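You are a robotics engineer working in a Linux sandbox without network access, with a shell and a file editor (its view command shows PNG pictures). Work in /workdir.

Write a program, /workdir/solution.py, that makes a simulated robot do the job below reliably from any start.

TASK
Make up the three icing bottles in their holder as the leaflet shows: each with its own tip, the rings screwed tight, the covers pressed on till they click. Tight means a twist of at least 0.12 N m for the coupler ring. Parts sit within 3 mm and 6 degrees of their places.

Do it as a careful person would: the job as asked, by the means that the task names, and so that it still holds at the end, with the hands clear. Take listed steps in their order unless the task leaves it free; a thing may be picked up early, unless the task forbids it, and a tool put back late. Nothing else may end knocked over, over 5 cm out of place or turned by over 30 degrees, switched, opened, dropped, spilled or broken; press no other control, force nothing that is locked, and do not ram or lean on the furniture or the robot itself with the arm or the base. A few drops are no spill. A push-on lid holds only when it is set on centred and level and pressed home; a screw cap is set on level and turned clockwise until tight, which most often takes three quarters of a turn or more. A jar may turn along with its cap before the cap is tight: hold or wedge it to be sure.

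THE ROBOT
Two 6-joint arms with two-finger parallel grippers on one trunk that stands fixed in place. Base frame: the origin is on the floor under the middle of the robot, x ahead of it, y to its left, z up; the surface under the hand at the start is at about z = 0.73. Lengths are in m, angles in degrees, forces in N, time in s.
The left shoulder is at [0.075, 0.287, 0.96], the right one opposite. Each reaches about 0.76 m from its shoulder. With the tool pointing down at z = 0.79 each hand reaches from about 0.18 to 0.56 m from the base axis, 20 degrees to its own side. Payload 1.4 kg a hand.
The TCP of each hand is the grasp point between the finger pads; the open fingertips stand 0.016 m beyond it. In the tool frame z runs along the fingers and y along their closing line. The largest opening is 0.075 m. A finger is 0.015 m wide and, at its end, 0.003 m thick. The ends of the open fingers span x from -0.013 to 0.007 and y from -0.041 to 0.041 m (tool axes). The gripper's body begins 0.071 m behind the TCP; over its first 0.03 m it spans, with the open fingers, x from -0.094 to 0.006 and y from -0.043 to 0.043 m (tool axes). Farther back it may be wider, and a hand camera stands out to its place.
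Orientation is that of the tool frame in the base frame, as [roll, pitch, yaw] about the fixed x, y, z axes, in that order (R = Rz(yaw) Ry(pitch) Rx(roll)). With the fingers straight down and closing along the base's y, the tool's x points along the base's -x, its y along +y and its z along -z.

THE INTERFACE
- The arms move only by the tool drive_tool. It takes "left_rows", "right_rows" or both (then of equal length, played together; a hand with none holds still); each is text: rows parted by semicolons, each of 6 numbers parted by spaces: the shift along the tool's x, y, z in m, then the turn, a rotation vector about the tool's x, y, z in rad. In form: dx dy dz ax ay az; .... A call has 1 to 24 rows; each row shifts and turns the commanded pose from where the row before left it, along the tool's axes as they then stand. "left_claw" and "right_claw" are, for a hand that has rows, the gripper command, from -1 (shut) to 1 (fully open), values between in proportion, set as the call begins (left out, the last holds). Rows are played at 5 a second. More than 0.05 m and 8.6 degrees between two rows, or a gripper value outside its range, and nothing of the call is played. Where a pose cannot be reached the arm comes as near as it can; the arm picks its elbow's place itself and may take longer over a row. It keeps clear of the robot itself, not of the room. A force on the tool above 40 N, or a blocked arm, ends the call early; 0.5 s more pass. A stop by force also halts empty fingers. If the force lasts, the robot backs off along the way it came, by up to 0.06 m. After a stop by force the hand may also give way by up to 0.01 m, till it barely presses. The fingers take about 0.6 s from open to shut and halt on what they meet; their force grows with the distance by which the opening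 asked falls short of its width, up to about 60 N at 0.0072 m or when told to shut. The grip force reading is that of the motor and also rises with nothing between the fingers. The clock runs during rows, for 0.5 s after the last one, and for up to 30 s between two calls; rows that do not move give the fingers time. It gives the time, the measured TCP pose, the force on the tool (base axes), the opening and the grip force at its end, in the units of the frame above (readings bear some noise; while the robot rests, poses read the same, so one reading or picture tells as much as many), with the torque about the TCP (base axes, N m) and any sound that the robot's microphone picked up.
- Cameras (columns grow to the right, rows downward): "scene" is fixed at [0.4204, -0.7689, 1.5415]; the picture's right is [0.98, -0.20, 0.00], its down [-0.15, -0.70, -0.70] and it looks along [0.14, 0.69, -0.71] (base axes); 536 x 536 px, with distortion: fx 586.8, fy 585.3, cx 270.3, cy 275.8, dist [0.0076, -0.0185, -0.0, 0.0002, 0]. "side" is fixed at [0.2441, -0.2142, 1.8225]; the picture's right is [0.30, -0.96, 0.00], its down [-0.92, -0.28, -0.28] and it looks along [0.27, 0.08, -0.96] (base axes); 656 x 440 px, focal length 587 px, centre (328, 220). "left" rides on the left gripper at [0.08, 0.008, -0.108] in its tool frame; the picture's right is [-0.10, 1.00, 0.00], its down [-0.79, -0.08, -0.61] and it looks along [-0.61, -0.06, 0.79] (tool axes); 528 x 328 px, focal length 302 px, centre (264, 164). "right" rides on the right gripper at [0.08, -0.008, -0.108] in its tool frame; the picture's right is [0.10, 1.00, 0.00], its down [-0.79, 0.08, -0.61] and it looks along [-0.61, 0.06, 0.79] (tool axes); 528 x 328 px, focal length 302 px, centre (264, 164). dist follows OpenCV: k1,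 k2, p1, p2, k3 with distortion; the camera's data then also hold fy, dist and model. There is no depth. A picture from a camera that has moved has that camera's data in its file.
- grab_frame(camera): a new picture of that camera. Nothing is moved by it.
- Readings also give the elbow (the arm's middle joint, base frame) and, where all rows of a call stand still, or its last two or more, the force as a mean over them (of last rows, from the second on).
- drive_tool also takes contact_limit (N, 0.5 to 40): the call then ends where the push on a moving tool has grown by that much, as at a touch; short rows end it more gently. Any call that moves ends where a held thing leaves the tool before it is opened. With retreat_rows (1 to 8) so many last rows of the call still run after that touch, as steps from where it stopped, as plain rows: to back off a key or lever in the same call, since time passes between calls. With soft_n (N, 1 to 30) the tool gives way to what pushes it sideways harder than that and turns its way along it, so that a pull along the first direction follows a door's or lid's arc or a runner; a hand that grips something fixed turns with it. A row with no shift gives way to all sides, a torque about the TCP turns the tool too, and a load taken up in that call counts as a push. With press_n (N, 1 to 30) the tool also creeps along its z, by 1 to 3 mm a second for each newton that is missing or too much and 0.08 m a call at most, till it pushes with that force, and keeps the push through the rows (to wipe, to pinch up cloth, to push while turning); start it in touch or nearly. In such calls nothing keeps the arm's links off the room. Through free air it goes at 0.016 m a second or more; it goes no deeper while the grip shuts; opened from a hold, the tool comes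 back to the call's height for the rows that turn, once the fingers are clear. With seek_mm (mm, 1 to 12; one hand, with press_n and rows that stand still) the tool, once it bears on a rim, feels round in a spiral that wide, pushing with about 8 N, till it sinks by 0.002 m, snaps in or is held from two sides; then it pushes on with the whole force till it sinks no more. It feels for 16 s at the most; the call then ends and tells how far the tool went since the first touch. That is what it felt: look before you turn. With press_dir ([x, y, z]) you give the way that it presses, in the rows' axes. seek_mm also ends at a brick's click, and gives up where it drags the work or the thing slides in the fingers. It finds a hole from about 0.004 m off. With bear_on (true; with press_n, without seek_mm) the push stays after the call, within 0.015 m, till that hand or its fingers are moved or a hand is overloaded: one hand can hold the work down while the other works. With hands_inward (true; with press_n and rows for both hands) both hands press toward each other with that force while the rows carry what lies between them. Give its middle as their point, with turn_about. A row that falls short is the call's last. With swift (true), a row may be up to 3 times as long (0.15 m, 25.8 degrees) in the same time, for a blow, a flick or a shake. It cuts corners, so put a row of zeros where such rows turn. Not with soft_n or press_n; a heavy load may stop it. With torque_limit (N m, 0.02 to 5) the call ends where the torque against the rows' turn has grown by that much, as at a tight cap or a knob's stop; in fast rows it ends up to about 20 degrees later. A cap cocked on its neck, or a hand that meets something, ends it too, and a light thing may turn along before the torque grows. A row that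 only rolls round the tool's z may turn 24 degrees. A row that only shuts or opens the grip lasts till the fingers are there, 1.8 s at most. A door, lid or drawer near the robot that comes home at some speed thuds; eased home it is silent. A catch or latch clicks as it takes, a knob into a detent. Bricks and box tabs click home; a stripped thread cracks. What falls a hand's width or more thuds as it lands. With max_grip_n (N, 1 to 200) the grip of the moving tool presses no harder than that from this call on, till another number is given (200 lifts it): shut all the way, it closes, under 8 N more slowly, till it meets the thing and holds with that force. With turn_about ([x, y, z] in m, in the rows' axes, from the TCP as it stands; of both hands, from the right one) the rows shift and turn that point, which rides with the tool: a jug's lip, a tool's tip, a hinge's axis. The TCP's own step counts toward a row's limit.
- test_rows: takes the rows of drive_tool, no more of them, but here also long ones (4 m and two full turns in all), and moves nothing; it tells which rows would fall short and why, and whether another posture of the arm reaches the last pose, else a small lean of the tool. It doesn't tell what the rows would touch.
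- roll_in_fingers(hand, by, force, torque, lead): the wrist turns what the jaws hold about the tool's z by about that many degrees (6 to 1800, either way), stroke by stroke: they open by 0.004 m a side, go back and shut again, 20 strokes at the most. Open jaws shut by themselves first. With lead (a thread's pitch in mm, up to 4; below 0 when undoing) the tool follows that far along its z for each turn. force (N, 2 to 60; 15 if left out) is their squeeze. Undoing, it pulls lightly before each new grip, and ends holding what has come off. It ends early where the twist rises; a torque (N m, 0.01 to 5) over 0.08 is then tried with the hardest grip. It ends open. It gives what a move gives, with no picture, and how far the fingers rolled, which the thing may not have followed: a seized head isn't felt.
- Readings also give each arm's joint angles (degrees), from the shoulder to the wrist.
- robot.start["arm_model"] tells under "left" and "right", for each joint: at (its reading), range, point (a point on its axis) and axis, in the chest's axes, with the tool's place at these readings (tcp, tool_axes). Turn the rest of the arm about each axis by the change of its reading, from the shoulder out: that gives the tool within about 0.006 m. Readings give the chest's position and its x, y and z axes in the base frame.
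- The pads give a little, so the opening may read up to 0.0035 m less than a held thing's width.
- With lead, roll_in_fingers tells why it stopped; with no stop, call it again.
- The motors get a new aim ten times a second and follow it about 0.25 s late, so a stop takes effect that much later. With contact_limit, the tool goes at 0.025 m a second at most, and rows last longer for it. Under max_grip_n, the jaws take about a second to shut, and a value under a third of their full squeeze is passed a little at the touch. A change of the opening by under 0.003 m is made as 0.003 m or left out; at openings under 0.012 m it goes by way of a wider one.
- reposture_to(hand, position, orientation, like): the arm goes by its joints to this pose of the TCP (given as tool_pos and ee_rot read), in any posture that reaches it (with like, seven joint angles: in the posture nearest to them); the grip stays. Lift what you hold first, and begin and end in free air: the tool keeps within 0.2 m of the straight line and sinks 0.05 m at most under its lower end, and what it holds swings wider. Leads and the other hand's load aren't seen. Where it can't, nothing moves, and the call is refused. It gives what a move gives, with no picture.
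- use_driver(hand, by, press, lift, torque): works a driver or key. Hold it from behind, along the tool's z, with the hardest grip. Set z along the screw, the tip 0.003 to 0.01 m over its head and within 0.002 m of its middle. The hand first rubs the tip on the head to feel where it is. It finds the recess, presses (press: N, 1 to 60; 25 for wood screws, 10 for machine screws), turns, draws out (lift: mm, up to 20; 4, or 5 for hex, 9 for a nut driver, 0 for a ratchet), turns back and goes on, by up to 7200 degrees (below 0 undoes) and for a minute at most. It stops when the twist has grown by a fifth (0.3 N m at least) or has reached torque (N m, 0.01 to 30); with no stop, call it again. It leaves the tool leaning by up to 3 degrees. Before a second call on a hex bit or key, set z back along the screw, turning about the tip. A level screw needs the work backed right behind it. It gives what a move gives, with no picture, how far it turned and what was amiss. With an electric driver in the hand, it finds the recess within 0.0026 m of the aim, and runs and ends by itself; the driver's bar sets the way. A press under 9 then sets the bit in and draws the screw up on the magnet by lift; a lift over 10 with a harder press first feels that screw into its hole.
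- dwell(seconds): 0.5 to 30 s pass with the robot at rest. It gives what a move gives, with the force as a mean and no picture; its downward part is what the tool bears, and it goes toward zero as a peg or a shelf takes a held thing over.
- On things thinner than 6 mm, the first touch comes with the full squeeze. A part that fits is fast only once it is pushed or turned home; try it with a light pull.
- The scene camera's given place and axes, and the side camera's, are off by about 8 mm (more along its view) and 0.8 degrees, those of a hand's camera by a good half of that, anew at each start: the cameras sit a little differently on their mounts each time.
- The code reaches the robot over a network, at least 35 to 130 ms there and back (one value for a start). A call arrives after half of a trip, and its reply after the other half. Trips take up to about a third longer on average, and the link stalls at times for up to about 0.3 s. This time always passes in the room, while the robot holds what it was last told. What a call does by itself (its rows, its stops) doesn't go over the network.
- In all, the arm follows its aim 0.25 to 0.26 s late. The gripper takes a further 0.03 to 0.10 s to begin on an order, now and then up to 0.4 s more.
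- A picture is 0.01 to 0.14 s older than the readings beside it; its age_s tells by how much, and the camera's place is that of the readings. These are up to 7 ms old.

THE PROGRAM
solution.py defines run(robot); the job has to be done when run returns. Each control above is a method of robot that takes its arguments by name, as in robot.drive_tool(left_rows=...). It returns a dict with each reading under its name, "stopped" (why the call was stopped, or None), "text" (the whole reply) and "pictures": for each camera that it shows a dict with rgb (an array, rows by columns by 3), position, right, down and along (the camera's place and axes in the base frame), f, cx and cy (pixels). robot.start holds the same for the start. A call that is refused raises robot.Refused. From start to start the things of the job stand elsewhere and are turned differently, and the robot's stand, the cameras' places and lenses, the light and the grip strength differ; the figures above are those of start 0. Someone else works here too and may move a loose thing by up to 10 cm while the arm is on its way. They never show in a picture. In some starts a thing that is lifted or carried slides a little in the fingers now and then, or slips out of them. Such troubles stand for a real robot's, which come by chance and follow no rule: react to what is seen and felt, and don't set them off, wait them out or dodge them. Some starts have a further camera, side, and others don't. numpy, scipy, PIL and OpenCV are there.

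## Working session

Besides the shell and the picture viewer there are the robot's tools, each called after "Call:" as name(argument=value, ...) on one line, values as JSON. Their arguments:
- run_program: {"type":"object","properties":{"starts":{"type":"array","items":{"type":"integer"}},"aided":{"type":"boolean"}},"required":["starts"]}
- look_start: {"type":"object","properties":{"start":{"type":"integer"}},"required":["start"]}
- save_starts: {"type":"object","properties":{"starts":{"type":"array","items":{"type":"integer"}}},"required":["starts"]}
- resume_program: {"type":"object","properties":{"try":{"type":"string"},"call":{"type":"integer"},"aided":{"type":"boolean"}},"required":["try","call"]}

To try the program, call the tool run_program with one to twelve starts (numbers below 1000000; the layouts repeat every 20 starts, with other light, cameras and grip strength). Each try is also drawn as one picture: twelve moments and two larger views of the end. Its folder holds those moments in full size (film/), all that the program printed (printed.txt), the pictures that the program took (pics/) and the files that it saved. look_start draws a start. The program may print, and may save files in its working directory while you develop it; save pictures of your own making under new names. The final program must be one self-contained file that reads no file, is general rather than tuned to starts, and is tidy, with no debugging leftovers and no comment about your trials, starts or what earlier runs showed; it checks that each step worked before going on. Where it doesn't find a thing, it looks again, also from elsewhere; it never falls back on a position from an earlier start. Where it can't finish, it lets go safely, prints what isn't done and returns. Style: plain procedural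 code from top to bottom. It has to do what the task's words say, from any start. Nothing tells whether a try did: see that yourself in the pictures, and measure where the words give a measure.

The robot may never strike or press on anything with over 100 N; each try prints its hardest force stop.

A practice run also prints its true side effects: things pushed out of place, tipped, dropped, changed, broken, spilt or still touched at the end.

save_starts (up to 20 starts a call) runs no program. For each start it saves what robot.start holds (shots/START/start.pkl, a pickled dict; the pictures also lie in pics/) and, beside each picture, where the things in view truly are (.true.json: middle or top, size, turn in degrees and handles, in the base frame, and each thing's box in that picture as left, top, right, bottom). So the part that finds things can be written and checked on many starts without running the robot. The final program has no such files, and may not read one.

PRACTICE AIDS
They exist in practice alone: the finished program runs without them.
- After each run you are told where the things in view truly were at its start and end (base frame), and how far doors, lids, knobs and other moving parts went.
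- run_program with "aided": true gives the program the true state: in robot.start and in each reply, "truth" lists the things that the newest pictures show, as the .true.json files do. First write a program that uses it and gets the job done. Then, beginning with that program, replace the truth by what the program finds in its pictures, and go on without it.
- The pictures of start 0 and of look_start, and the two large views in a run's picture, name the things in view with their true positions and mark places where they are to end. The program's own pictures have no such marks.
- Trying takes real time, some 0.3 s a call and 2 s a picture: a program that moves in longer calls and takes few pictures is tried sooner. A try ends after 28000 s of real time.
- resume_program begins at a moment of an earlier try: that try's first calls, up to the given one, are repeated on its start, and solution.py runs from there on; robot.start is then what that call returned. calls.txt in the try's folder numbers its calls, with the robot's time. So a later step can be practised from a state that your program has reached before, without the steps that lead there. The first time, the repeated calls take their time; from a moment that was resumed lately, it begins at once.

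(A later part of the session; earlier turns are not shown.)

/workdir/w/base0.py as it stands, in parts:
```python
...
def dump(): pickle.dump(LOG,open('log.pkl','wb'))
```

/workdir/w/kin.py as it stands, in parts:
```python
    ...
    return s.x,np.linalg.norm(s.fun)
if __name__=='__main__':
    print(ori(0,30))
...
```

```bash
cd /workdir; ls -la runs/003_start0 | head -20; ls runs/003_start0/pics | head -8; head -c 6500 runs/003_start0/printed.txt; head -5 runs/003_start0/calls.txt
```

```text
total 14912
drwxr-xr-x 4 agent agent     4096 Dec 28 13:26 .
drwxr-xr-x 3 agent agent     4096 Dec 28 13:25 ..
-rw-r--r-- 1 agent agent     1149 Jan  1  1970 calls.txt
drwxr-xr-x 2 agent agent     4096 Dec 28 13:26 film
-rw-r--r-- 1 agent agent  1020651 Jan  1  1970 film.png
-rw-r--r-- 1 agent agent 14208091 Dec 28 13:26 log.pkl
drwxr-xr-x 2 agent agent     4096 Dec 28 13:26 pics
-rw-r--r-- 1 agent agent     9890 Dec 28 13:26 printed.txt
-rw-r--r-- 1 agent agent     2989 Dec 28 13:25 solution.py
000_left.json
000_left.png
000_right.json
000_right.png
000_scene.json
000_scene.png
000_side.json
000_side.png
/workdir/runs/003_start0 ['.link', 'solution.py', 'printed.txt', 'pics']
   2.4 right cmd [ 0.33 -0.25  0.92] err mm [-1.4  0.8  0.6] deg [-0.  -0.   0.1] F [-2.8, -1.4, 0.2] M [0.01, 0.01, 0.06] w 0.0751 0.0 q [9.3, 11.2, 0.0, 105.9, 63.0, 90.0, 9.1] None
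1.9481134414672852
clock: 2.4
left_tool_pos: [0.2567, 0.0915, 1.0032]
left_ee_rot: [-179.9, -0.3, 179.8]
left_ft_force: [-0.8, -0.4, 0.3]
left_moment: [-0.01, 0.0, -0.01]
left_width: 0.0751
left_finger_force: 0.1
left_joint angles: [40.8, 10.5, 0.0, 87.8, 81.8, 89.8, 40.6]
left_elbow: [0.112, 0.2561, 1.2199]
right_tool_pos: [0.3286, -0.2492, 0.9206]
right_ee_rot: [-180.0, 0.0, -179.9]
right_ft_force: [-2.8, -1.4, 0.2]
right_moment: [0.01, 0.01, 0.06]
right_width: 0.0751
right_finger_force: 0.0
right_joint angles: [9.3, 11.2, 0.0, 105.9, 63.0, 90.0, 9.1]
right_elbow: [0.1298, -0.2879, 1.2189]
right joints allow a turn about the tool's z of: [110.0, -130.0]
chest position: [-0.0001, 0.0002, 0.9598]
chest axes: [[1.0, 0.0, 0.0], [0.0, 1.0, 0.0], [0.0, 0.0, 1.0]]
{'stopped': <class 'NoneType'>, 'text': <class 'str'>, 'clock': <class 'float'>, 'left_tool_pos': <class 'list'>, 'left_ee_rot': <class 'list'>, 'left_ft_force': <class 'list'>, 'left_moment': <class 'list'>, 'left_width': <class 'float'>, 'left_finger_force': <class 'float'>, 'left_joint angles': <class 'list'>, 'left_elbow': <class 'list'>, 'right_tool_pos': <class 'list'>, 'right_ee_rot': <class 'list'>, 'right_ft_force': <class 'list'>, 'right_moment': <class 'list'>, 'right_width': <class 'float'>, 'right_finger_force': <class 'float'>, 'right_joint angles': <class 'list'>, 'right_elbow': <class 'list'>, "right joints allow a turn about the tool's z of": <class 'list'>, 'chest position': <class 'list'>, 'chest axes': <class 'list'>, 'truth': <class 'list'>, 'pictures': <class 'dict'>}
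[]
0.45877957344055176
taken
['stopped', 'text', 'taken', 'truth', 'pictures', 'tag', 'last']
{'stopped': None, 'text': 'right hand would fall short: row 1 (row 1: joint 4 at its end (1 is at the shoulder); short by 0.131 m and 0.0 degrees; no clear posture reaches the last pose from here)', 'right hand would fall short': 'row 1 (row 1: joint 4 at its end (1 is at the shoulder); short by 0.131 m and 0.0 degrees; no clear posture reaches the last pose from here)', 'truth': [{'name': 'marble bottle holder', 'centre': [0.532, 0.035, 0.761], 'size': [0.256, 0.084, 0.046], 'yaw': -90.0, 'tilt': 0, 'foot_top_z': [0.738, 0.784]}, {'name': 'pink icing bottle', 'centre': [0.582, 0.335, 0.793], 'size': [0.044, 0.044, 0.111], 'yaw': -84.0, 'tilt': 0, 'foot_top_z': [0.738, 0.849]}, {'name': 'gold piping tip', 'centre': [0.597, -0.15, 0.759], 'size': [0.028, 0.028, 0.042], 'yaw': -90.0, 'tilt': 0, 'foot_top_z': [0.738, 0.78]}, {'name': 'green icing bottle', 'centre': [0.542, 0.235, 0.793], 'size': [0.044, 0.044, 0.111], 'yaw': -99.0, 'tilt': 0, 'foot_top_z': [0.738, 0.849]}, {'name': 'silver piping tip', 'centre': [0.447, -0.15, 0.759], 'size': [0.028, 0.028, 0.042], 'yaw': -90.0, 'tilt': 0, 'foot_top_z': [0.738, 0.78]}, {'name': 'yellow icing bottle', 'centre': [0.472, 0.335, 0.793], 'size': [0.044, 0.044, 0.111], 'yaw': -76.0, 'tilt': 0, 'foot_top_z': [0.738, 0.849]}, {'name': 'black piping tip', 'centre': [0.522, -0.15, 0.759], 'size': [0.028, 0.028, 0.042], 'yaw': -90.0, 'tilt': 0, 'foot_top_z': [0.738, 0.78]}, {'name': 'coupler ring', 'centre': [0.447, -0.22, 0.746], 'size': [0.037, 0.036, 0.016], 'yaw': 180.0, 'tilt': 0, 'foot_top_z': [0.738, 0.754]}, {'name': 'tip cover', 'centre': [0.447, -0.285, 0.748], 'size': [0.021, 0.021, 0.02], 'yaw': 180.0, 'tilt': 0, 'foot_top_z': [0.738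, 0.758]}, {'name': 'coupler ring', 'centre': [0.522, -0.22, 0.746], 'size': [0.037, 0.036, 0.016], 'yaw': 180.0, 'tilt': 0, 'foot_top_z': [0.738, 0.754]}, {'name': 'tip cover', 'centre': [0.522, -0.285, 0.748], 'size': [0.021, 0.021, 0.02], 'yaw': 180.0, 'tilt': 0, 'foot_top_z': [0.738, 0.758]}, {'name': 'coupler ring', 'centre': [0.597, -0.22, 0.746], 'size': [0.037, 0.036, 0.016], 'yaw': 180.0, 'tilt': 0, 'foot_top_z': [0.738, 0.754]}, {'name': 'tip cover', 'centre': [0.597, -0.285, 0.748], 'size': [0.021, 0.021, 0.02], 'yaw': 180.0, 'tilt': 0, 'foot_top_z': [0.738, 0.758]}, {'name': 'bottle board', 'centre': [0.522, 0.035, 0.734], 'size': [0.74, 0.24, 0.008], 'yaw': -90.0, 'tilt': 0, 'foot_top_z': [0.73, 0.738]}], 'pictures': {}}
clock: 4.1
left_tool_pos: [0.2567, 0.0915, 1.0032]
left_ee_rot: [-179.9, -0.3, 179.8]
left_ft_force: [-0.9, -0.8, -1.4]
left_mean force: [-0.11, -0.19, 0.08]
left_moment: [0.01, -0.01, -0.01]
left_width: 0.0751
left_finger_force: 0.0
left_joint angles: [40.8, 10.5, 0.0, 87.8, 81.8, 89.8, 40.6]
left_elbow: [0.112, 0.255, 1.22]
right_tool_pos: [0.3287, -0.2492, 0.9207]
right_ee_rot: [-180.0, 0.0, -179.8]
right_ft_force: [-0.7, -0.5, 0.3]
right_mean force: [-0.7, -0.28, 0.05]
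right_moment: [-0.01, -0.01, 0.0]
right_width: 0.0751
right_finger_force: 0.1
right_joint angles: [9.2, 11.2, 0.0, 105.9, 62.9, 90.0, 9.1]
right_elbow: [0.13, -0.2891, 1.219]
chest position: [-0.0001, 0.0002, 0.9598]
chest axes: [[1.0, 0.0, 0.0], [0.0, 1.0, 0.0], [0.0, 0.0, 1.0]]
   5.5 right cmd [ 0.4  -0.22  0.86] err mm [-2.   0.1  0.4] deg [-0.   0.1  0.1] F [-2.7, -1.2, -1.0] M [-0.01, 0.03, 0.07] w 0.0751 0.0 q [11.8, 30.5, 0.0, 93.4, 56.2, 89.9, 11.7] None
   7.0 right cmd [ 0.42 -0.22  0.83] err mm [-0.9  0.2 -1.6] deg [0.4 0.6 0. ] F [0.2, 0.0, 0.5] M [0.0, 0.04, 0.03] w 0.0751 0.1 q [12.9, 21.6, 0.0, 114.6, 24.7, 93.9, 12.2] None
   8.3 right cmd [ 0.43 -0.15  0.82] err mm [0.7 0.  2.5] deg [ 0.3 -0.2  0.1] F [-1.6, -2.0, 1.1] M [-0.02, 0.06, 0.04] w 0.0751 0.1 q [24.7, 22.4, 0.0, 118.0, 11.6, 101.9, 21.7] None
   9.6 right cmd [ 0.5  -0.15  0.82] err mm [-0.7  0.6  1.1] deg [ 0.1 -0.4 -0.2] F [-3.5, -0.9, 0.4] M [0.03, -0.07, -0.09] w 0.0751 0.1 q [21.0, 34.0, 0.0, 100.1, 17.2, 100.5, 18.6] None
  10.9 right cmd [ 0.57 -0.15  0.82] err mm [0.1 0.3 1.5] deg [ 0.1 -0.5 -0.3] F [-2.6, -1.6, -0.3] M [-0.01, -0.06, 0.01] w 0.0751 0.1 q [18.0, 47.5, 0.0, 76.4, 26.9, 99.1, 15.9] None
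  12.3 right cmd [ 0.5  -0.22  0.8 ] err mm [-0.6 -0.2 -2.9] deg [-0.1  0.3 -0.3] F [3.9, 0.5, -0.6] M [0.0, 0.02, -0.01] w 0.0751 0.0 q [11.5, 33.5, 0.0, 107.3, 10.0, 95.9, 10.2] None
  13.6 right cmd [ 0.5   -0.285  0.8  ] err mm [-1.3  0.  -3.5] deg [-0.1  0.5 -0.3] F [-0.4, 0.1, 0.3] M [-0.03, 0.0, -0.04] w 0.0751 0.0 q [2.2, 32.2, 0.0, 109.8, 8.5, 91.3, 2.2] None
  15.3 right cmd [ 0.5   -0.285  0.8  ] err mm [1.1 0.5 1.4] deg [-01 2.4 s drive_tool
2 2.5 s grab_frame
3 2.5 s test_rows
4 4.1 s dwell
5 5.5 s drive_tool
```

```bash
cd /workdir; cat > w/mont.py <<'E'
import sys,pickle,cv2,numpy as np
def montage(ims,cols,path,scale=1,labels=None):
    out=[]
    H=max(i.shape[0] for i in ims); W=max(i.shape[1] for i in ims)
    for k,i in enumerate(ims):
        c=np.zeros((H,W,3),np.uint8); c[:i.shape[0],:i.shape[1]]=i
        c=cv2.resize(c,None,fx=scale,fy=scale,interpolation=cv2.INTER_CUBIC if scale>=1 else cv2.INTER_AREA)
        cv2.putText(c,str(labels[k]) if labels is not None else str(k),(4,16),0,0.5,(255,255,0),1); out.append(c)
    while len(out)%cols: out.append(np.zeros_like(out[0]))
    cv2.imwrite(path,np.vstack([np.hstack(out[i:i+cols]) for i in range(0,len(out),cols)])[:,:,::-1])
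def pic(r): return list(r['pictures'].values())[0]
if __name__=='__main__':
    L=pickle.load(open(sys.argv[1]+'/log.pkl','rb'))
    idx=eval('list('+sys.argv[2]+')'); idx=[i for i in idx if i<len(L)]
    montage([pic(L[i])['rgb'] for i in idx],int(sys.argv[3]),'/workdir/w/m.png',float(sys.argv[4]) if len(sys.argv)>4 else 1,[str(i)+' '+str(L[i].get('tag','')) for i in idx])
E
python3 w/mont.py runs/003_start0 'range(1,13)' 3; cp w/m.png w/m1.png;  python3 w/mont.py runs/003_start0 '[14,15,16,17,18,19,20,21,22,23,25,26]' 3
```

```text
(no output)
```

View /workdir/w/m1.png

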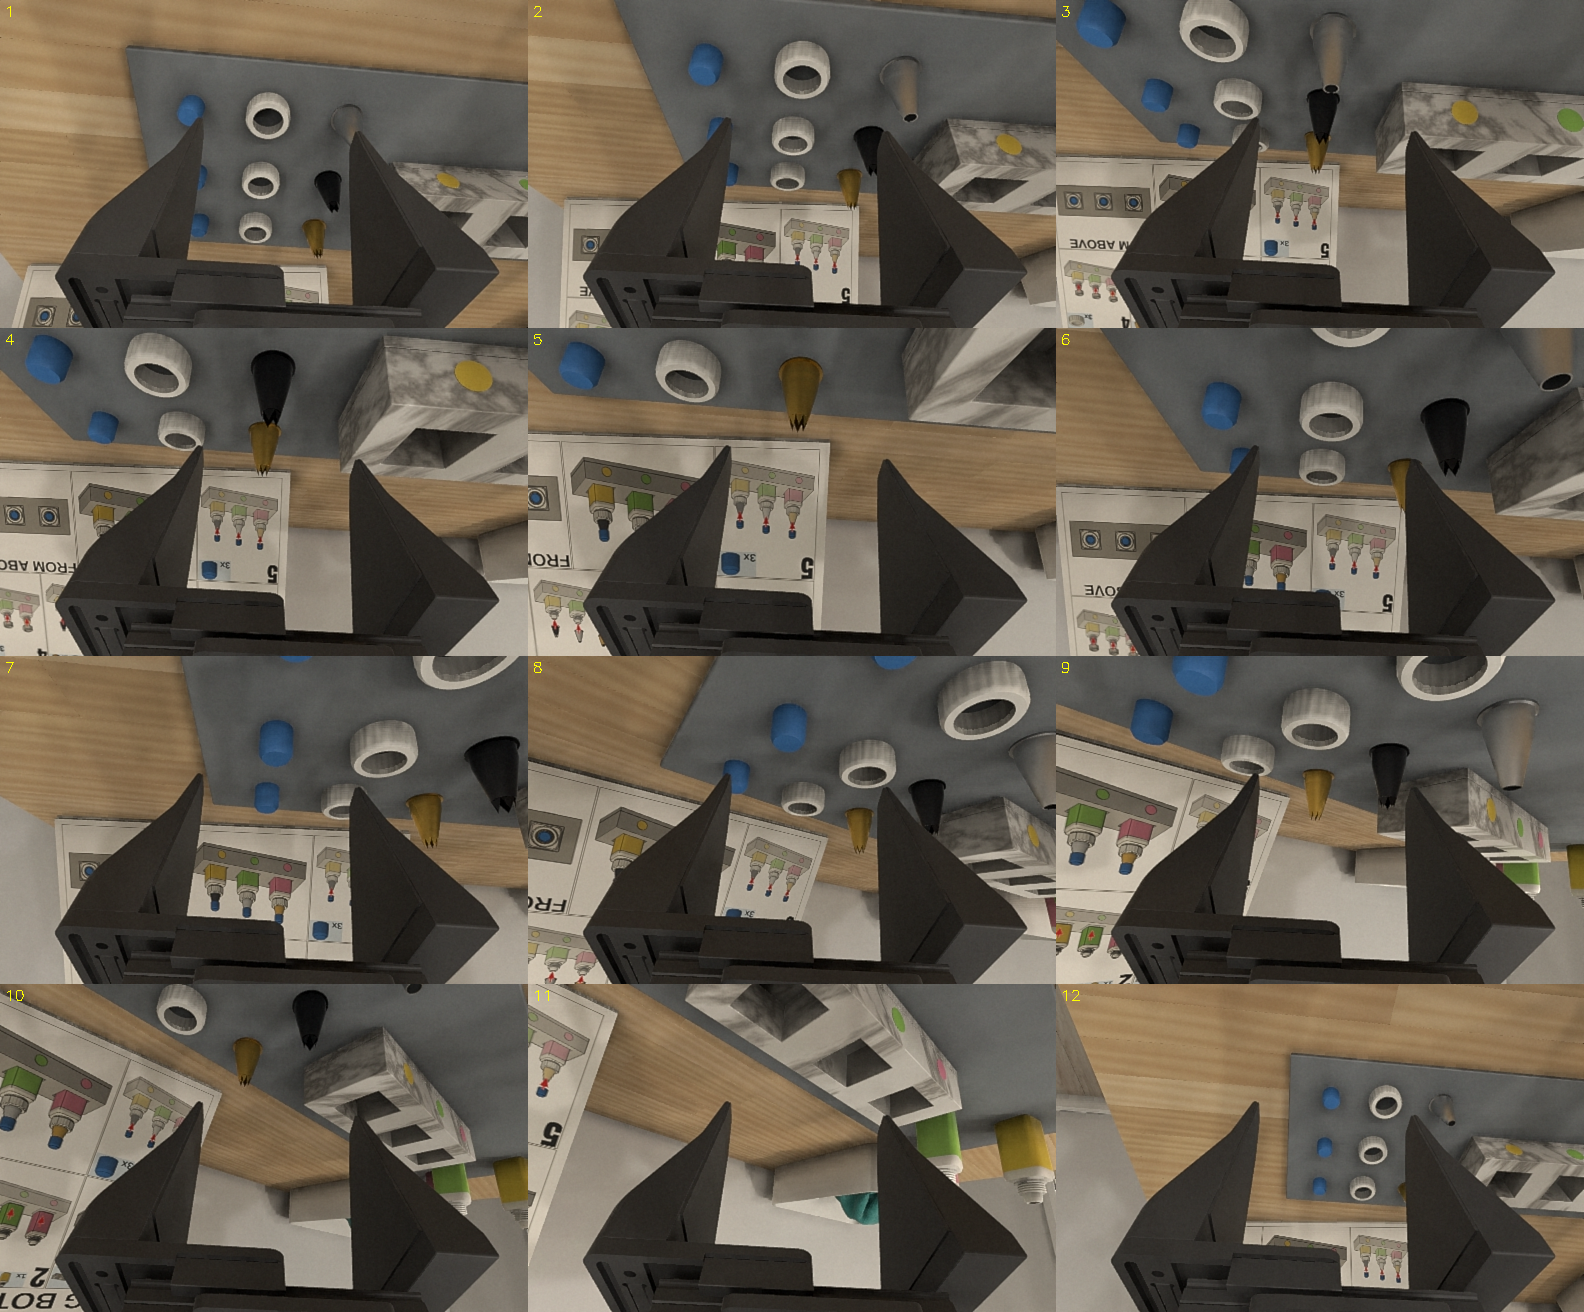

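View /workdir/w/m.png

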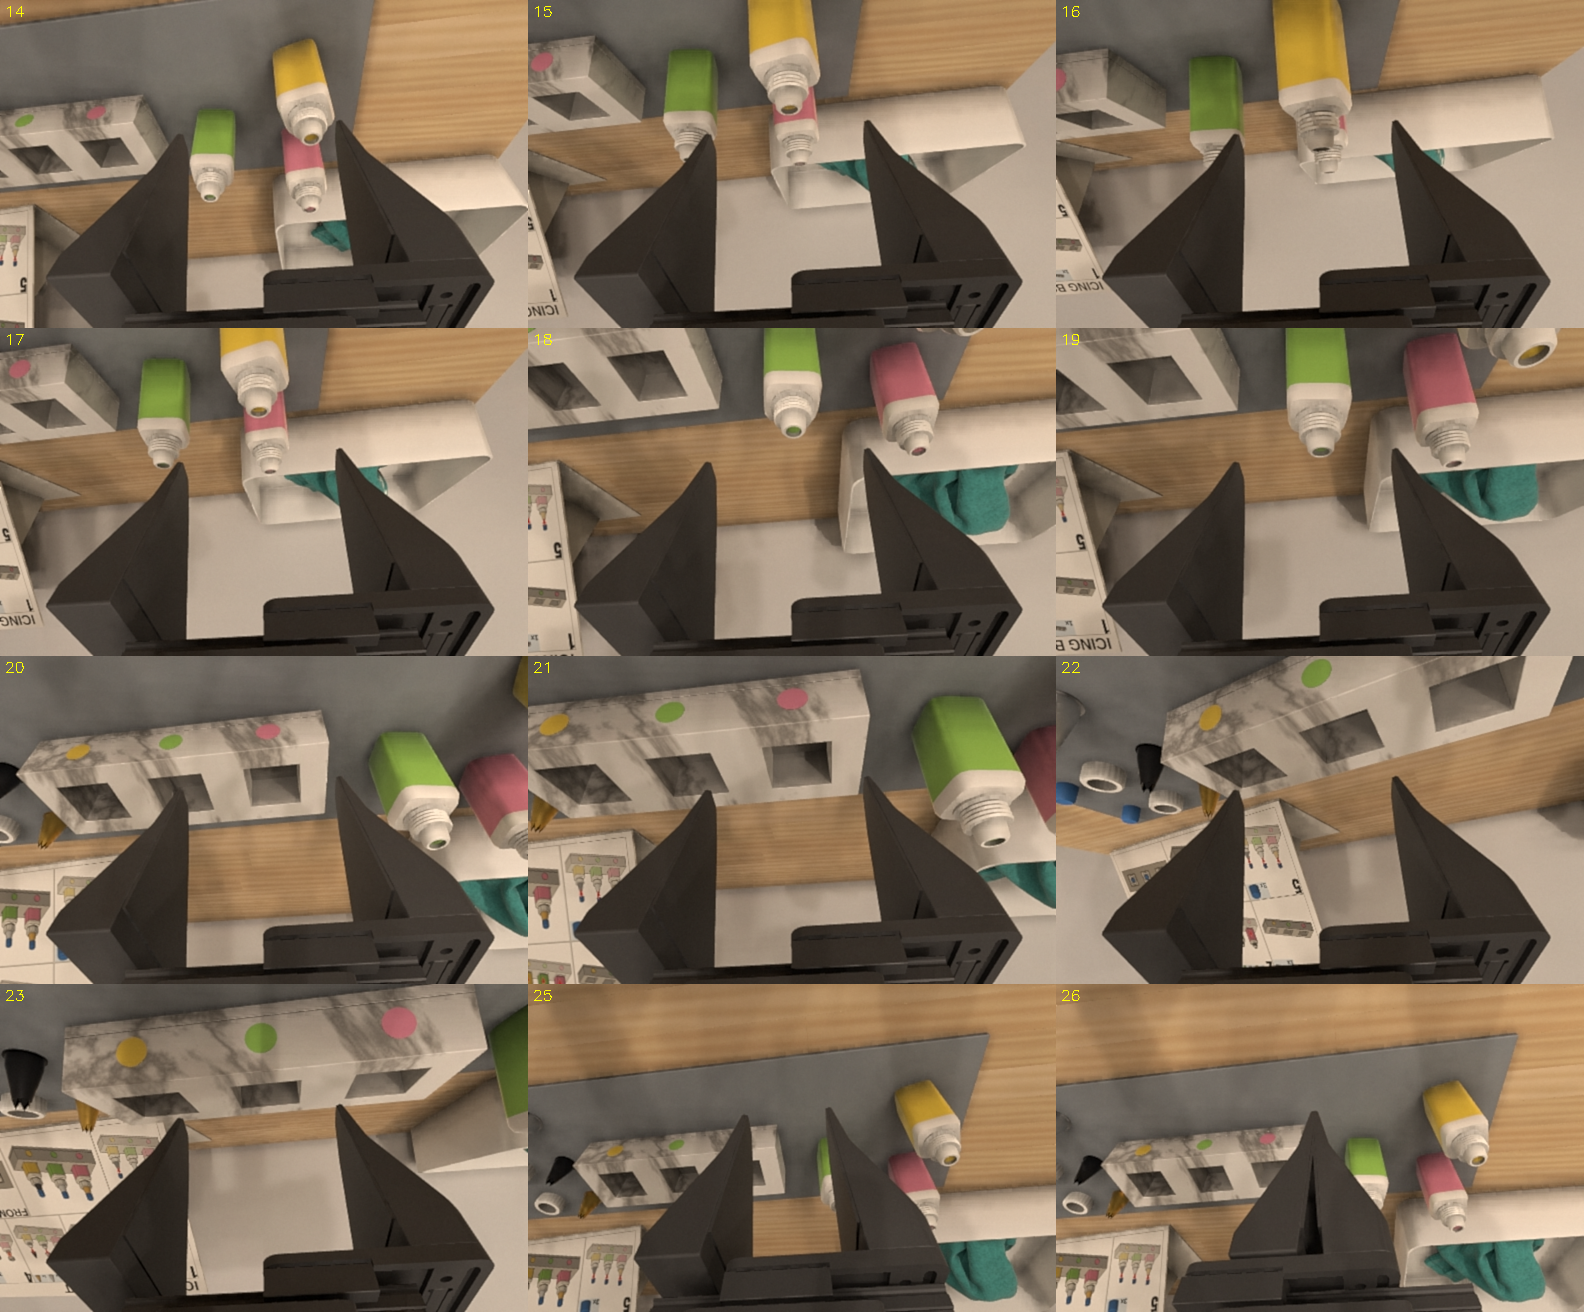

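```bash
cd /workdir; python3 - <<'E'
import sys; sys.path.insert(0,'w')
from mont import *
L=pickle.load(open('runs/003_start0/log.pkl','rb'))
def c(i,x,y,s=60): 
    im=np.pad(pic(L[i])['rgb'],((100,100),(100,100),(0,0))); return im[y+100-s:y+100+s,x+100-s:x+100+s][::-1,::-1]
montage([c(16,258,105),c(21,455,145),c(19,262,90),c(9,260,62),c(9,450,90),c(5,272,62),c(6,388,105),c(7,275,88),c(8,455,50),c(1,268,115),c(21,270,105),c(23,268,100)],4,'w/m.png',3.3)
E
```

```text
(no output)
```

View /workdir/w/m.png

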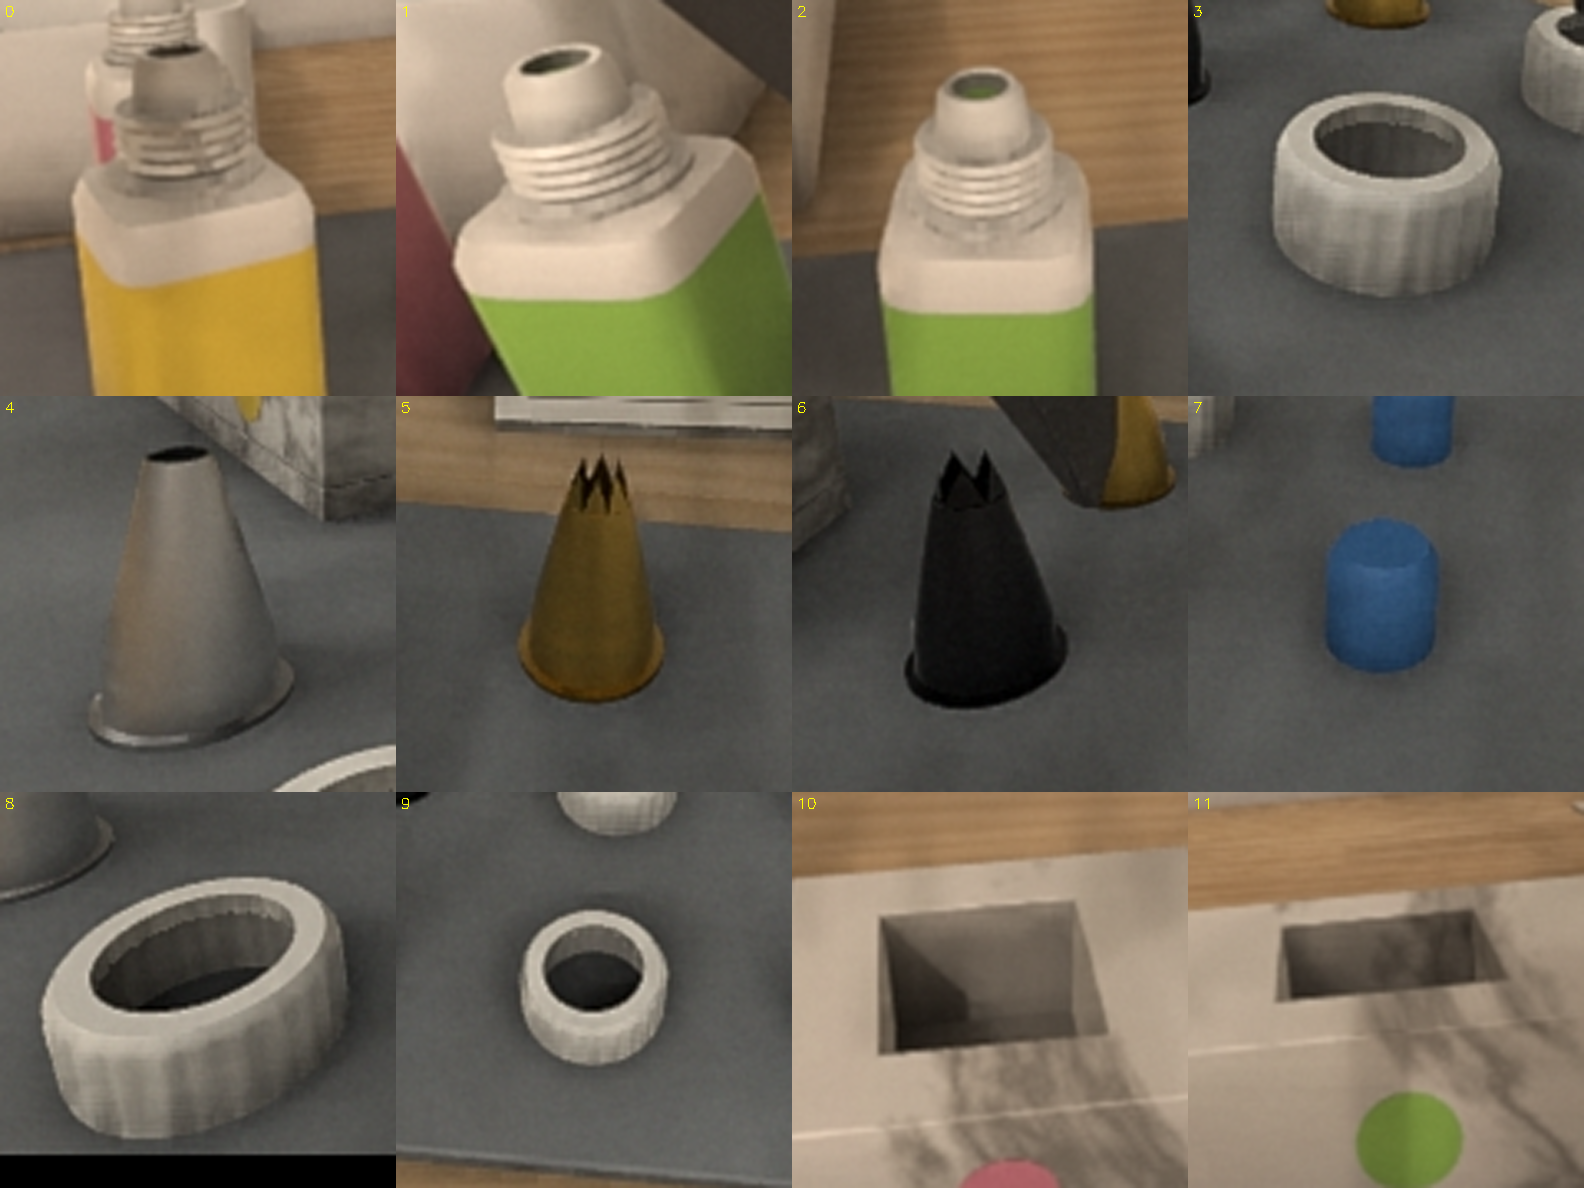

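```bash
cd /workdir; cat > w/vis0.py <<'E'
import numpy as np, cv2
from scipy.spatial.transform import Rotation as Rot
def rv(v): return Rot.from_rotvec(v).as_matrix()
def rz(d): return rv([0,0,np.radians(d)])
# profiles: (z, half flat, radius, crease) in mm, walked from the bottom centre outward, up and back in
PROF={
 'bottle':[(0,15,0,0),(0,15,7,0),(66,15,7,1),(78,15,7,0),(84,0,16,0),(87,0,14,0),(88,0,15,0),(99,0,15,0),(99,0,10.5,0),(108,0,9.3,0),(111,0,7.6,0),(111,0,5.5,1),(100,0,5.5,0)],
 'tip':[(0,0,0,0),(0,0,14,0),(1.2,0,14,0),(1.2,0,12.2,0),(42,0,4.5,0),(42,0,0,0)],
 'ring':[(0,0,15.5,0),(0,0,18.2,0),(14.5,0,18.2,0),(16,0,16.8,0),(16,0,12.5,1),(13,0,12.5,0)],
 'cover':[(0,0,0,0),(0,0,10.5,0),(16,0,10.5,0),(20,0,8,0),(20,0,0,0)]}
DIM=dict(L=128,W=42,H=46,pitch=80,pk=23,dotr=9,dotz=23)
N=48
def mesh(prof):
    a=(np.arange(N)+.5)*2*np.pi/N; c=np.c_[np.cos(a),np.sin(a)]
    return np.array([np.c_[f*np.sign(c)+r*c,np.full(N,z)] for z,f,r,_ in prof])/1000
def lathe_edges(prof,eye):
    V=mesh(prof); W=np.roll(V,-1,1)
    n=np.cross(W[1:]-V[:-1],V[1:]-W[:-1])
    front=np.einsum('ijk,ijk->ij',n,eye-(V[1:]+V[:-1]+W[1:]+W[:-1])/4)>0
    up=front!=np.roll(front,1,1)
    crease=np.array([p[3] for p in prof[1:-1]],bool)[:,None]
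    rnd=(front[1:]!=front[:-1])|(crease&front[1:])
    return np.r_[V[:-1][up],V[1:-1][rnd]],np.r_[V[1:][up],W[1:-1][rnd]]
def loop(p): p=np.array(p,float); return p,np.roll(p,-1,0)
def rect(x,y,hx,hy,z): return loop([(x-hx,y-hy,z),(x+hx,y-hy,z),(x+hx,y+hy,z),(x-hx,y+hy,z)])
def edges(kind,eye):
    D=DIM
    if kind=='holder':
        S=[rect(0,0,D['W'],D['L'],0),rect(0,0,D['W'],D['L'],D['H'])]; S.append((S[0][0],S[1][0]))
        a=np.arange(24)*np.pi/12
        for k in(-1,0,1):
            S.append(rect(0,k*D['pitch'],D['pk'],D['pk'],D['H']))
            if eye[0]<-.05: S.append(loop(np.c_[np.full(24,-D['W']-.3),k*D['pitch']+D['dotr']*np.cos(a),D['dotz']+D['dotr']*np.sin(a)]))
    elif kind=='board':
        S=[rect(0,0,120,370,8),rect(0,0,120,370,0)]
        A,B=S[1]; m=(A+B)/2; keep=np.einsum('ij,ij->i',m[:,:2],eye[:2]*1000-m[:,:2])>0
        S=[(np.where(keep[:,None],A,S[0][0]),np.where(keep[:,None],B,S[0][1]))]
    else: return lathe_edges(PROF[kind],eye)
    return np.concatenate([s[0] for s in S])/1000,np.concatenate([s[1] for s in S])/1000
def depth_in(kind,p):
    p=p*1000; x,y,z=abs(p[...,0]),abs(p[...,1]),p[...,2]; D=DIM
    if kind=='holder': return np.minimum(np.minimum(np.minimum(D['W']-x,D['L']-y),np.minimum(z,D['H']-z)),np.maximum(x,np.minimum(y,abs(y-D['pitch'])))-D['pk'])
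    pr=np.array(PROF[kind],float); top=np.argmax(pr[:,0]); zz=pr[1:top+1,0]+np.arange(top)*1e-3
    f=np.interp(z,zz,pr[1:top+1,1]); r=np.interp(z,zz,pr[1:top+1,2])
    d=np.minimum(r-np.hypot(np.maximum(x-f,0),np.maximum(y-f,0)),np.minimum(z,pr[top,0]-z))
    return np.minimum(d,np.hypot(x,y)-pr[-1,2]) if kind=='ring' else d
BOUND={'holder':(.023,.137),'bottle':(.055,.063),'tip':(.02,.026),'ring':(.008,.021),'cover':(.01,.016)}
def hidden(P,eye,things,own):
    out=np.zeros(len(P),bool); u=eye-P; u/=np.linalg.norm(u,axis=1)[:,None]
    for t in things:
        if t['kind']=='board': continue
        h,rad=BOUND[t['kind']]; c=t['p']+t['R'][:,2]*h-P; s=np.einsum('ij,ij->i',c,u); q=rad**2-(c**2).sum(1)+s**2
        half=np.sqrt(np.maximum(q,0)); k=np.flatnonzero((q>0)&(s+half>0)&~out)
        if not len(k): continue
        a=np.maximum(s[k]-half[k],0.001); d=a[:,None]+(s[k]+half[k]-a)[:,None]*np.linspace(0,1,int(rad/.0012))**1.5
        X=(P[k,None]+d[...,None]*u[k,None]-t['p'])@t['R']
        out[k]=depth_in(t['kind'],X).max(1)>(0.15 if t is own else -0.0)
    return out
def view(pic):
    R=np.array([pic['right'],pic['down'],pic['along']]).T; U,_,Vt=np.linalg.svd(R)
    K=np.array([[pic['f'],0,pic['cx']-.5],[0,pic.get('fy',pic['f']),pic['cy']-.5],[0,0,1]])
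    rgb=pic['rgb'] if 'dist' not in pic else cv2.undistort(pic['rgb'],K,np.array(pic['dist'],float))
    im=cv2.GaussianBlur(rgb.astype(np.float32),(0,0),.6)
    return dict(R=U@Vt,p=np.array(pic['position'],float),K=K,rgb=rgb,im=im,free=np.ones(rgb.shape[:2],bool))
def project(v,P):
    X=(P-v['p'])@v['R']; z=np.maximum(X[...,2:],1e-3)
    return X[...,:2]/z*np.diag(v['K'])[:2]+v['K'][:2,2]
def is_free(v,u):
    i=np.round(u).astype(int); H,W=v['free'].shape
    return (i[...,0]>1)&(i[...,0]<W-2)&(i[...,1]>1)&(i[...,1]<H-2)&v['free'][i[...,1].clip(0,H-1),i[...,0].clip(0,W-1)]
def samples(v,t,things,gap=2.5):
    A,B=edges(t['kind'],(v['p']-t['p'])@t['R']); A=A@t['R'].T+t['p']; B=B@t['R'].T+t['p']
    ln=np.minimum(np.linalg.norm(project(v,A)-project(v,B),axis=1),900)
    if t['kind']=='board': ln=np.linalg.norm(A-B,axis=1)*400
    cum=np.r_[0,np.cumsum(ln)]; s=np.arange(gap/2,cum[-1],gap); k=np.searchsorted(cum,s)-1
    P=A[k]+(B-A)[k]*((s-cum[k])/ln[k])[:,None]; T=(B-A)[k]/np.linalg.norm(B-A,axis=1)[k,None]
    ok=is_free(v,project(v,P))&((P-v['p'])@v['R'][:,2]>.03); P,T=P[ok],T[ok]
    ok=~hidden(P,v['p'],things,t)
    return P[ok],T[ok]
def normals(v,P,T):
    u=project(v,P); d=project(v,P+T*1e-4)-u; d/=np.linalg.norm(d,axis=1)[:,None]+1e-12
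    return u,np.c_[-d[:,1],d[:,0]]
MIX=np.array([[.33,.33,.33],[1,-1,0],[.5,.5,-1]],np.float32).T
def measure(v,u,n,sig):
    s=np.arange(-np.ceil(2.5*sig)-1,np.ceil(2.5*sig)+1.1,.5); t=np.c_[n[:,1],-n[:,0]]
    pr=0
    for o in(-1,0,1):
        X=(u[:,None]+o*t[:,None]+s[:,None]*n[:,None]).astype(np.float32)
        pr=pr+cv2.remap(v['im'],X[...,0],X[...,1],cv2.INTER_LINEAR,borderMode=cv2.BORDER_REPLICATE)/3
    g=np.linalg.norm((pr[:,2:]-pr[:,:-2])@MIX,axis=2); s=s[1:-1]
    rel=g/(pr[:,1:-1].mean(2)+25)
    peak=(g[:,1:-1]>=g[:,2:])&(g[:,1:-1]>g[:,:-2])
    st=rel**2/(rel**2+.06**2)
    sc=peak*st[:,1:-1]*np.exp(-s[1:-1]**2/2/sig**2); k=sc.argmax(1)+1; i=np.arange(len(u))
    a,b,c=g[i,k-1],g[i,k],g[i,k+1]
    return s[k]+.25*((a-c)/np.minimum(a-2*b+c,-1e-6)).clip(-1,1), st[i,k]*peak.any(1)
def jac(v,P,n):
    X=(P-v['p'])@v['R']; m=n*np.diag(v['K'])[:2]/X[:,2:]
    return np.c_[m,-(m*X[:,:2]).sum(1)/X[:,2]]@v['R'].T
def fit_cam(v,things,sigs=(6,4,3,2,1.5,1,1,1),prior=(.01,.1),pivot=None):
    tot=np.zeros(6); 
    for sig in sigs:
        S=[samples(v,t,things) for t in things]; P=np.concatenate([s[0] for s in S]); T=np.concatenate([s[1] for s in S])
        u,n=normals(v,P,T); e,w=measure(v,u,n,sig); g=jac(v,P,n); J=-np.c_[g,np.cross(P-v['p'],g)]
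        L=np.diag(np.repeat(prior,3)**-2.); x=np.zeros(6)
        for _ in range(4):
            ww=w/(1+((e-J@x)/(.5*sig))**2)**2/sig**2/4
            x=np.linalg.solve(J.T@(J*ww[:,None])+L,J.T@(ww*e)-L@tot)
        tot+=x; v['p']=v['p']+x[:3]; v['R']=rv(x[3:])@v['R']
    return (w*np.exp(-e**2/2)).mean()
def edge_maps(v):
    gx=cv2.Sobel(v['im'],cv2.CV_32F,1,0)/8@MIX; gy=cv2.Sobel(v['im'],cv2.CV_32F,0,1)/8@MIX; b=v['im'].mean(2)+25
    a=(gx**2).sum(2)/b**2; c=(gy**2).sum(2)/b**2; d=(gx*gy).sum(2)/b**2; s=a+c+.05**2
    return np.dstack([(a-c)/s,2*d/s])*v['free'][...,None]
def coarse(v,things,reach=45):
    M=cv2.GaussianBlur(edge_maps(v),(0,0),2); M=np.pad(M,((reach,reach),(reach,reach),(0,0)))
    S=[samples(v,t,things,4) for t in things]; P=np.concatenate([s[0] for s in S]); T=np.concatenate([s[1] for s in S])
    best=(-1e9,None); R0=v['R']; f=v['K'][0,0]
    import itertools
    for w in itertools.product(np.radians(np.arange(-7,7.1,1)),np.radians(np.arange(-7,7.1,1)),np.radians([-5,-2.5,0,2.5,5])):
        piv=v['p']+R0[:,2]*0.0
        v['R']=R0@rv(w); u,n=normals(v,P,T); i=(np.round(u).astype(int)+reach); i[:,0]=i[:,0].clip(0,M.shape[1]-1); i[:,1]=i[:,1].clip(0,M.shape[0]-1)
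        m=M[i[:,1],i[:,0]]; sc=(m[:,0]*(n[:,0]**2-n[:,1]**2)+m[:,1]*2*n[:,0]*n[:,1]).sum()
        if sc>best[0]: best=(sc,v['R'])
    v['R']=best[1]
def draw(v,things,k=2):
    im=cv2.resize(v['rgb'],None,fx=k,fy=k,interpolation=cv2.INTER_CUBIC)
    for t in things:
        for u in project(v,samples(v,t,things)[0]): im[int(round((u[1]+.5)*k-.5)),int(round((u[0]+.5)*k-.5))]=(255,0,0)
    return im
def truth_things():
    T=[dict(kind='holder',p=[.532,.035,.738],R=rz(0)),dict(kind='board',p=[.522,.035,.73],R=rz(0))]
    for x,y,a in[(.582,.335,6),(.542,.235,-9),(.472,.335,14)]: T.append(dict(kind='bottle',p=[x,y,.738],R=rz(a)))
    for k,y in[('tip',-.15),('ring',-.22),('cover',-.285)]:
        for x in(.447,.522,.597): T.append(dict(kind=k,p=[x,y,.738],R=rz(0)))
    for t in T: t['p']=np.array(t['p'])
    return T
OPEN={'left':[[(183,131),(191,150),(190,300),(262,300),(262,270),(364,262),(335,160),(334,119),(342,117),(365,160),(392,200),(452,235),(497,282),(470,328),(100,328),(43,277),(88,222),(140,192)]],
      'right':[[(201,114),(207,150),(178,263),(287,263),(287,305),(349,308),(348,150),(354,128),(395,190),(452,220),(502,272),(450,328),(75,328),(52,272),(88,215),(150,176)]]}
def mask(v,h):
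    m=np.zeros(v['free'].shape,np.uint8); cv2.fillPoly(m,[np.array(p) for p in OPEN[h]],1); v['free']=cv2.dilate(m,np.ones((9,9)))==0
E
cat > w/t1.py <<'E'
import sys,time; sys.path.insert(0,'w')
from vis0 import *; from mont import *
L=pickle.load(open('runs/003_start0/log.pkl','rb')); T=truth_things(); ims=[]; VS=[]
for i,r in enumerate(L[:25]):
    h=list(r['pictures'])[0]; v=view(pic(r)); mask(v,h); p0,R0=v['p'].copy(),v['R'].copy(); t=time.time()
    coarse(v,T); q=fit_cam(v,T)
    tp=np.array(r['last'][h+'_tool_pos']); D=v['R']@R0.T
    Rt=Rot.from_euler('xyz',r['last'][h+'_ee_rot'],degrees=True).as_matrix()
    w=np.degrees(Rot.from_matrix(D).as_rotvec())
    print(i,h,'q %.2f'%q,'dcam',np.round((v['p']-p0)*1000,1),'dtcp',np.round((v['p']+D@(tp-p0)-tp)*1000,1),'rot',np.round(w,1),'tool',np.round(w@Rt,1),'%.1f'%(time.time()-t))
    ims.append(draw(v,T)); VS.append(v)
pickle.dump(VS,open('w/vs.pkl','wb'))
montage([ims[i] for i in(3,9,19,21)],2,'w/m.png',1)
E
python3 w/t1.py
```

```text
0 right q 0.78 dcam [-4.5 -5.3  3.2] dtcp [-0.8 -6.7  6. ] rot [-0.2 -1.9 -0.7] tool [ 0.2 -1.9  0.7] 0.2
1 right q 0.73 dcam [-2.  -5.9  4.9] dtcp [ 0.7 -6.8  6.9] rot [-0.  -1.4 -0.6] tool [ 0.  -1.4  0.6] 0.2
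2 right q 0.66 dcam [-3.3 -5.8  5.3] dtcp [-1.5 -6.9  7.9] rot [ 0.3 -1.3 -0.8] tool [-0.1 -1.3  0.8] 0.2
3 right q 0.64 dcam [-4.6 -3.5  4.9] dtcp [-3.1 -5.1  8.3] rot [ 0.5 -1.5 -1. ] tool [ 0.  -1.5  1.1] 0.3
4 right q 0.65 dcam [-6.6 -4.1  4.6] dtcp [-5.  -4.3  8.5] rot [ 0.6 -1.8 -0.4] tool [-0.4 -1.8  0.6] 0.3
5 right q 0.68 dcam [-5.6 -0.9  4. ] dtcp [-4.1 -3.2  7.6] rot [ 0.2 -1.6 -1.1] tool [ 0.4 -1.6  1.1] 0.2
6 right q 0.65 dcam [-5.6 -2.9  4.3] dtcp [-4.  -4.7  7.8] rot [ 0.1 -1.6 -0.9] tool [ 0.3 -1.6  0.8] 0.2
7 right q 0.69 dcam [-4.7 -2.2  2.7] dtcp [-2.8 -4.5  6.8] rot [-0.1 -1.9 -1. ] tool [ 0.6 -1.9  0.8] 0.2
8 right q 0.68 dcam [ 0.1 -4.6  5.5] dtcp [ 1.8 -5.9  7.3] rot [-0.2 -1.1 -0.6] tool [ 0.9 -0.9  0.2] 0.3
9 right q 0.65 dcam [-0.9 -6.1  5.1] dtcp [ 1.6 -8.1  7.3] rot [-0.2 -1.5 -1.1] tool [ 1.6 -1.   0.2] 0.3
10 right q 0.68 dcam [-2.  -5.7  7.4] dtcp [ 0.9 -7.6  9.1] rot [-0.3 -1.4 -1. ] tool [ 1.5 -0.9  0.3] 0.3
11 right q 0.64 dcam [-0.4 -4.8  5.3] dtcp [ 1.9 -5.7  7.9] rot [ 0.3 -1.4 -0.7] tool [ 1.  -1.2  0.3] 0.3
12 right q 0.76 dcam [-4.  -6.2  3. ] dtcp [-0.  -7.6  6. ] rot [-0.2 -2.1 -0.6] tool [ 0.2 -2.1  0.6] 0.2
13 left q 0.63 dcam [-9.7 -0.4  0.4] dtcp [-4.4 -2.2  4.6] rot [-0.1 -2.9 -1.1] tool [ 0.1 -2.9  1.1] 0.3
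14 left q 0.64 dcam [-8.7  2.3  1.6] dtcp [-4.5  1.3  6.3] rot [ 0.5 -2.8 -1. ] tool [-0.3 -2.8  1.1] 0.3
15 left q 0.54 dcam [-10.7   2.2   4. ] dtcp [-8.5  2.2  9.2] rot [ 0.9 -2.4 -0.4] tool [-0.6 -2.4  0.7] 0.3
16 left q 0.56 dcam [-10.9   2.2   5. ] dtcp [-9.7  2.  10.2] rot [ 1.1 -2.3 -0.3] tool [-0.7 -2.3  0.9] 0.2
17 left q 0.57 dcam [-8.6  5.2  3.3] dtcp [-6.3  4.3  9. ] rot [ 0.8 -2.7 -0.8] tool [-0.3 -2.7  1.1] 0.3
18 left q 0.63 dcam [-7.9  2.5  2.3] dtcp [-4.7  1.7  7.6] rot [ 0.4 -2.7 -0.7] tool [-0.2 -2.7  0.8] 0.3
19 left q 0.60 dcam [-7.7  2.3  3.4] dtcp [-5.5  1.5  8.6] rot [ 0.5 -2.5 -0.6] tool [-0.1 -2.5  0.7] 0.3
20 left q 0.56 dcam [-5.9  1.9  2.3] dtcp [-2.6 -0.4  6.1] rot [-0.3 -2.2 -1.1] tool [ 0.5 -2.2  1. ] 0.3
21 left q 0.50 dcam [-7.3  0.8  3.1] dtcp [-4.7 -1.2  7.4] rot [-0.  -2.2 -1. ] tool [ 0.4 -2.2  0.9] 0.3
22 left q 0.60 dcam [-5.7  1.4  3.3] dtcp [-4.4  0.   7.5] rot [-0.1 -2.1 -0.7] tool [-0.2 -2.   0.9] 0.3
23 left q 0.51 dcam [-7.1  1.5  3.1] dtcp [-6.3 -0.9  7.1] rot [-0.2 -1.8 -1. ] tool [ 0.8 -1.8  0.6] 0.3
24 left q 0.63 dcam [-9.1 -0.1  0.2] dtcp [-3.8 -1.7  4.4] rot [-0.  -2.9 -1.1] tool [ 0.  -3.   1.1] 0.3
```

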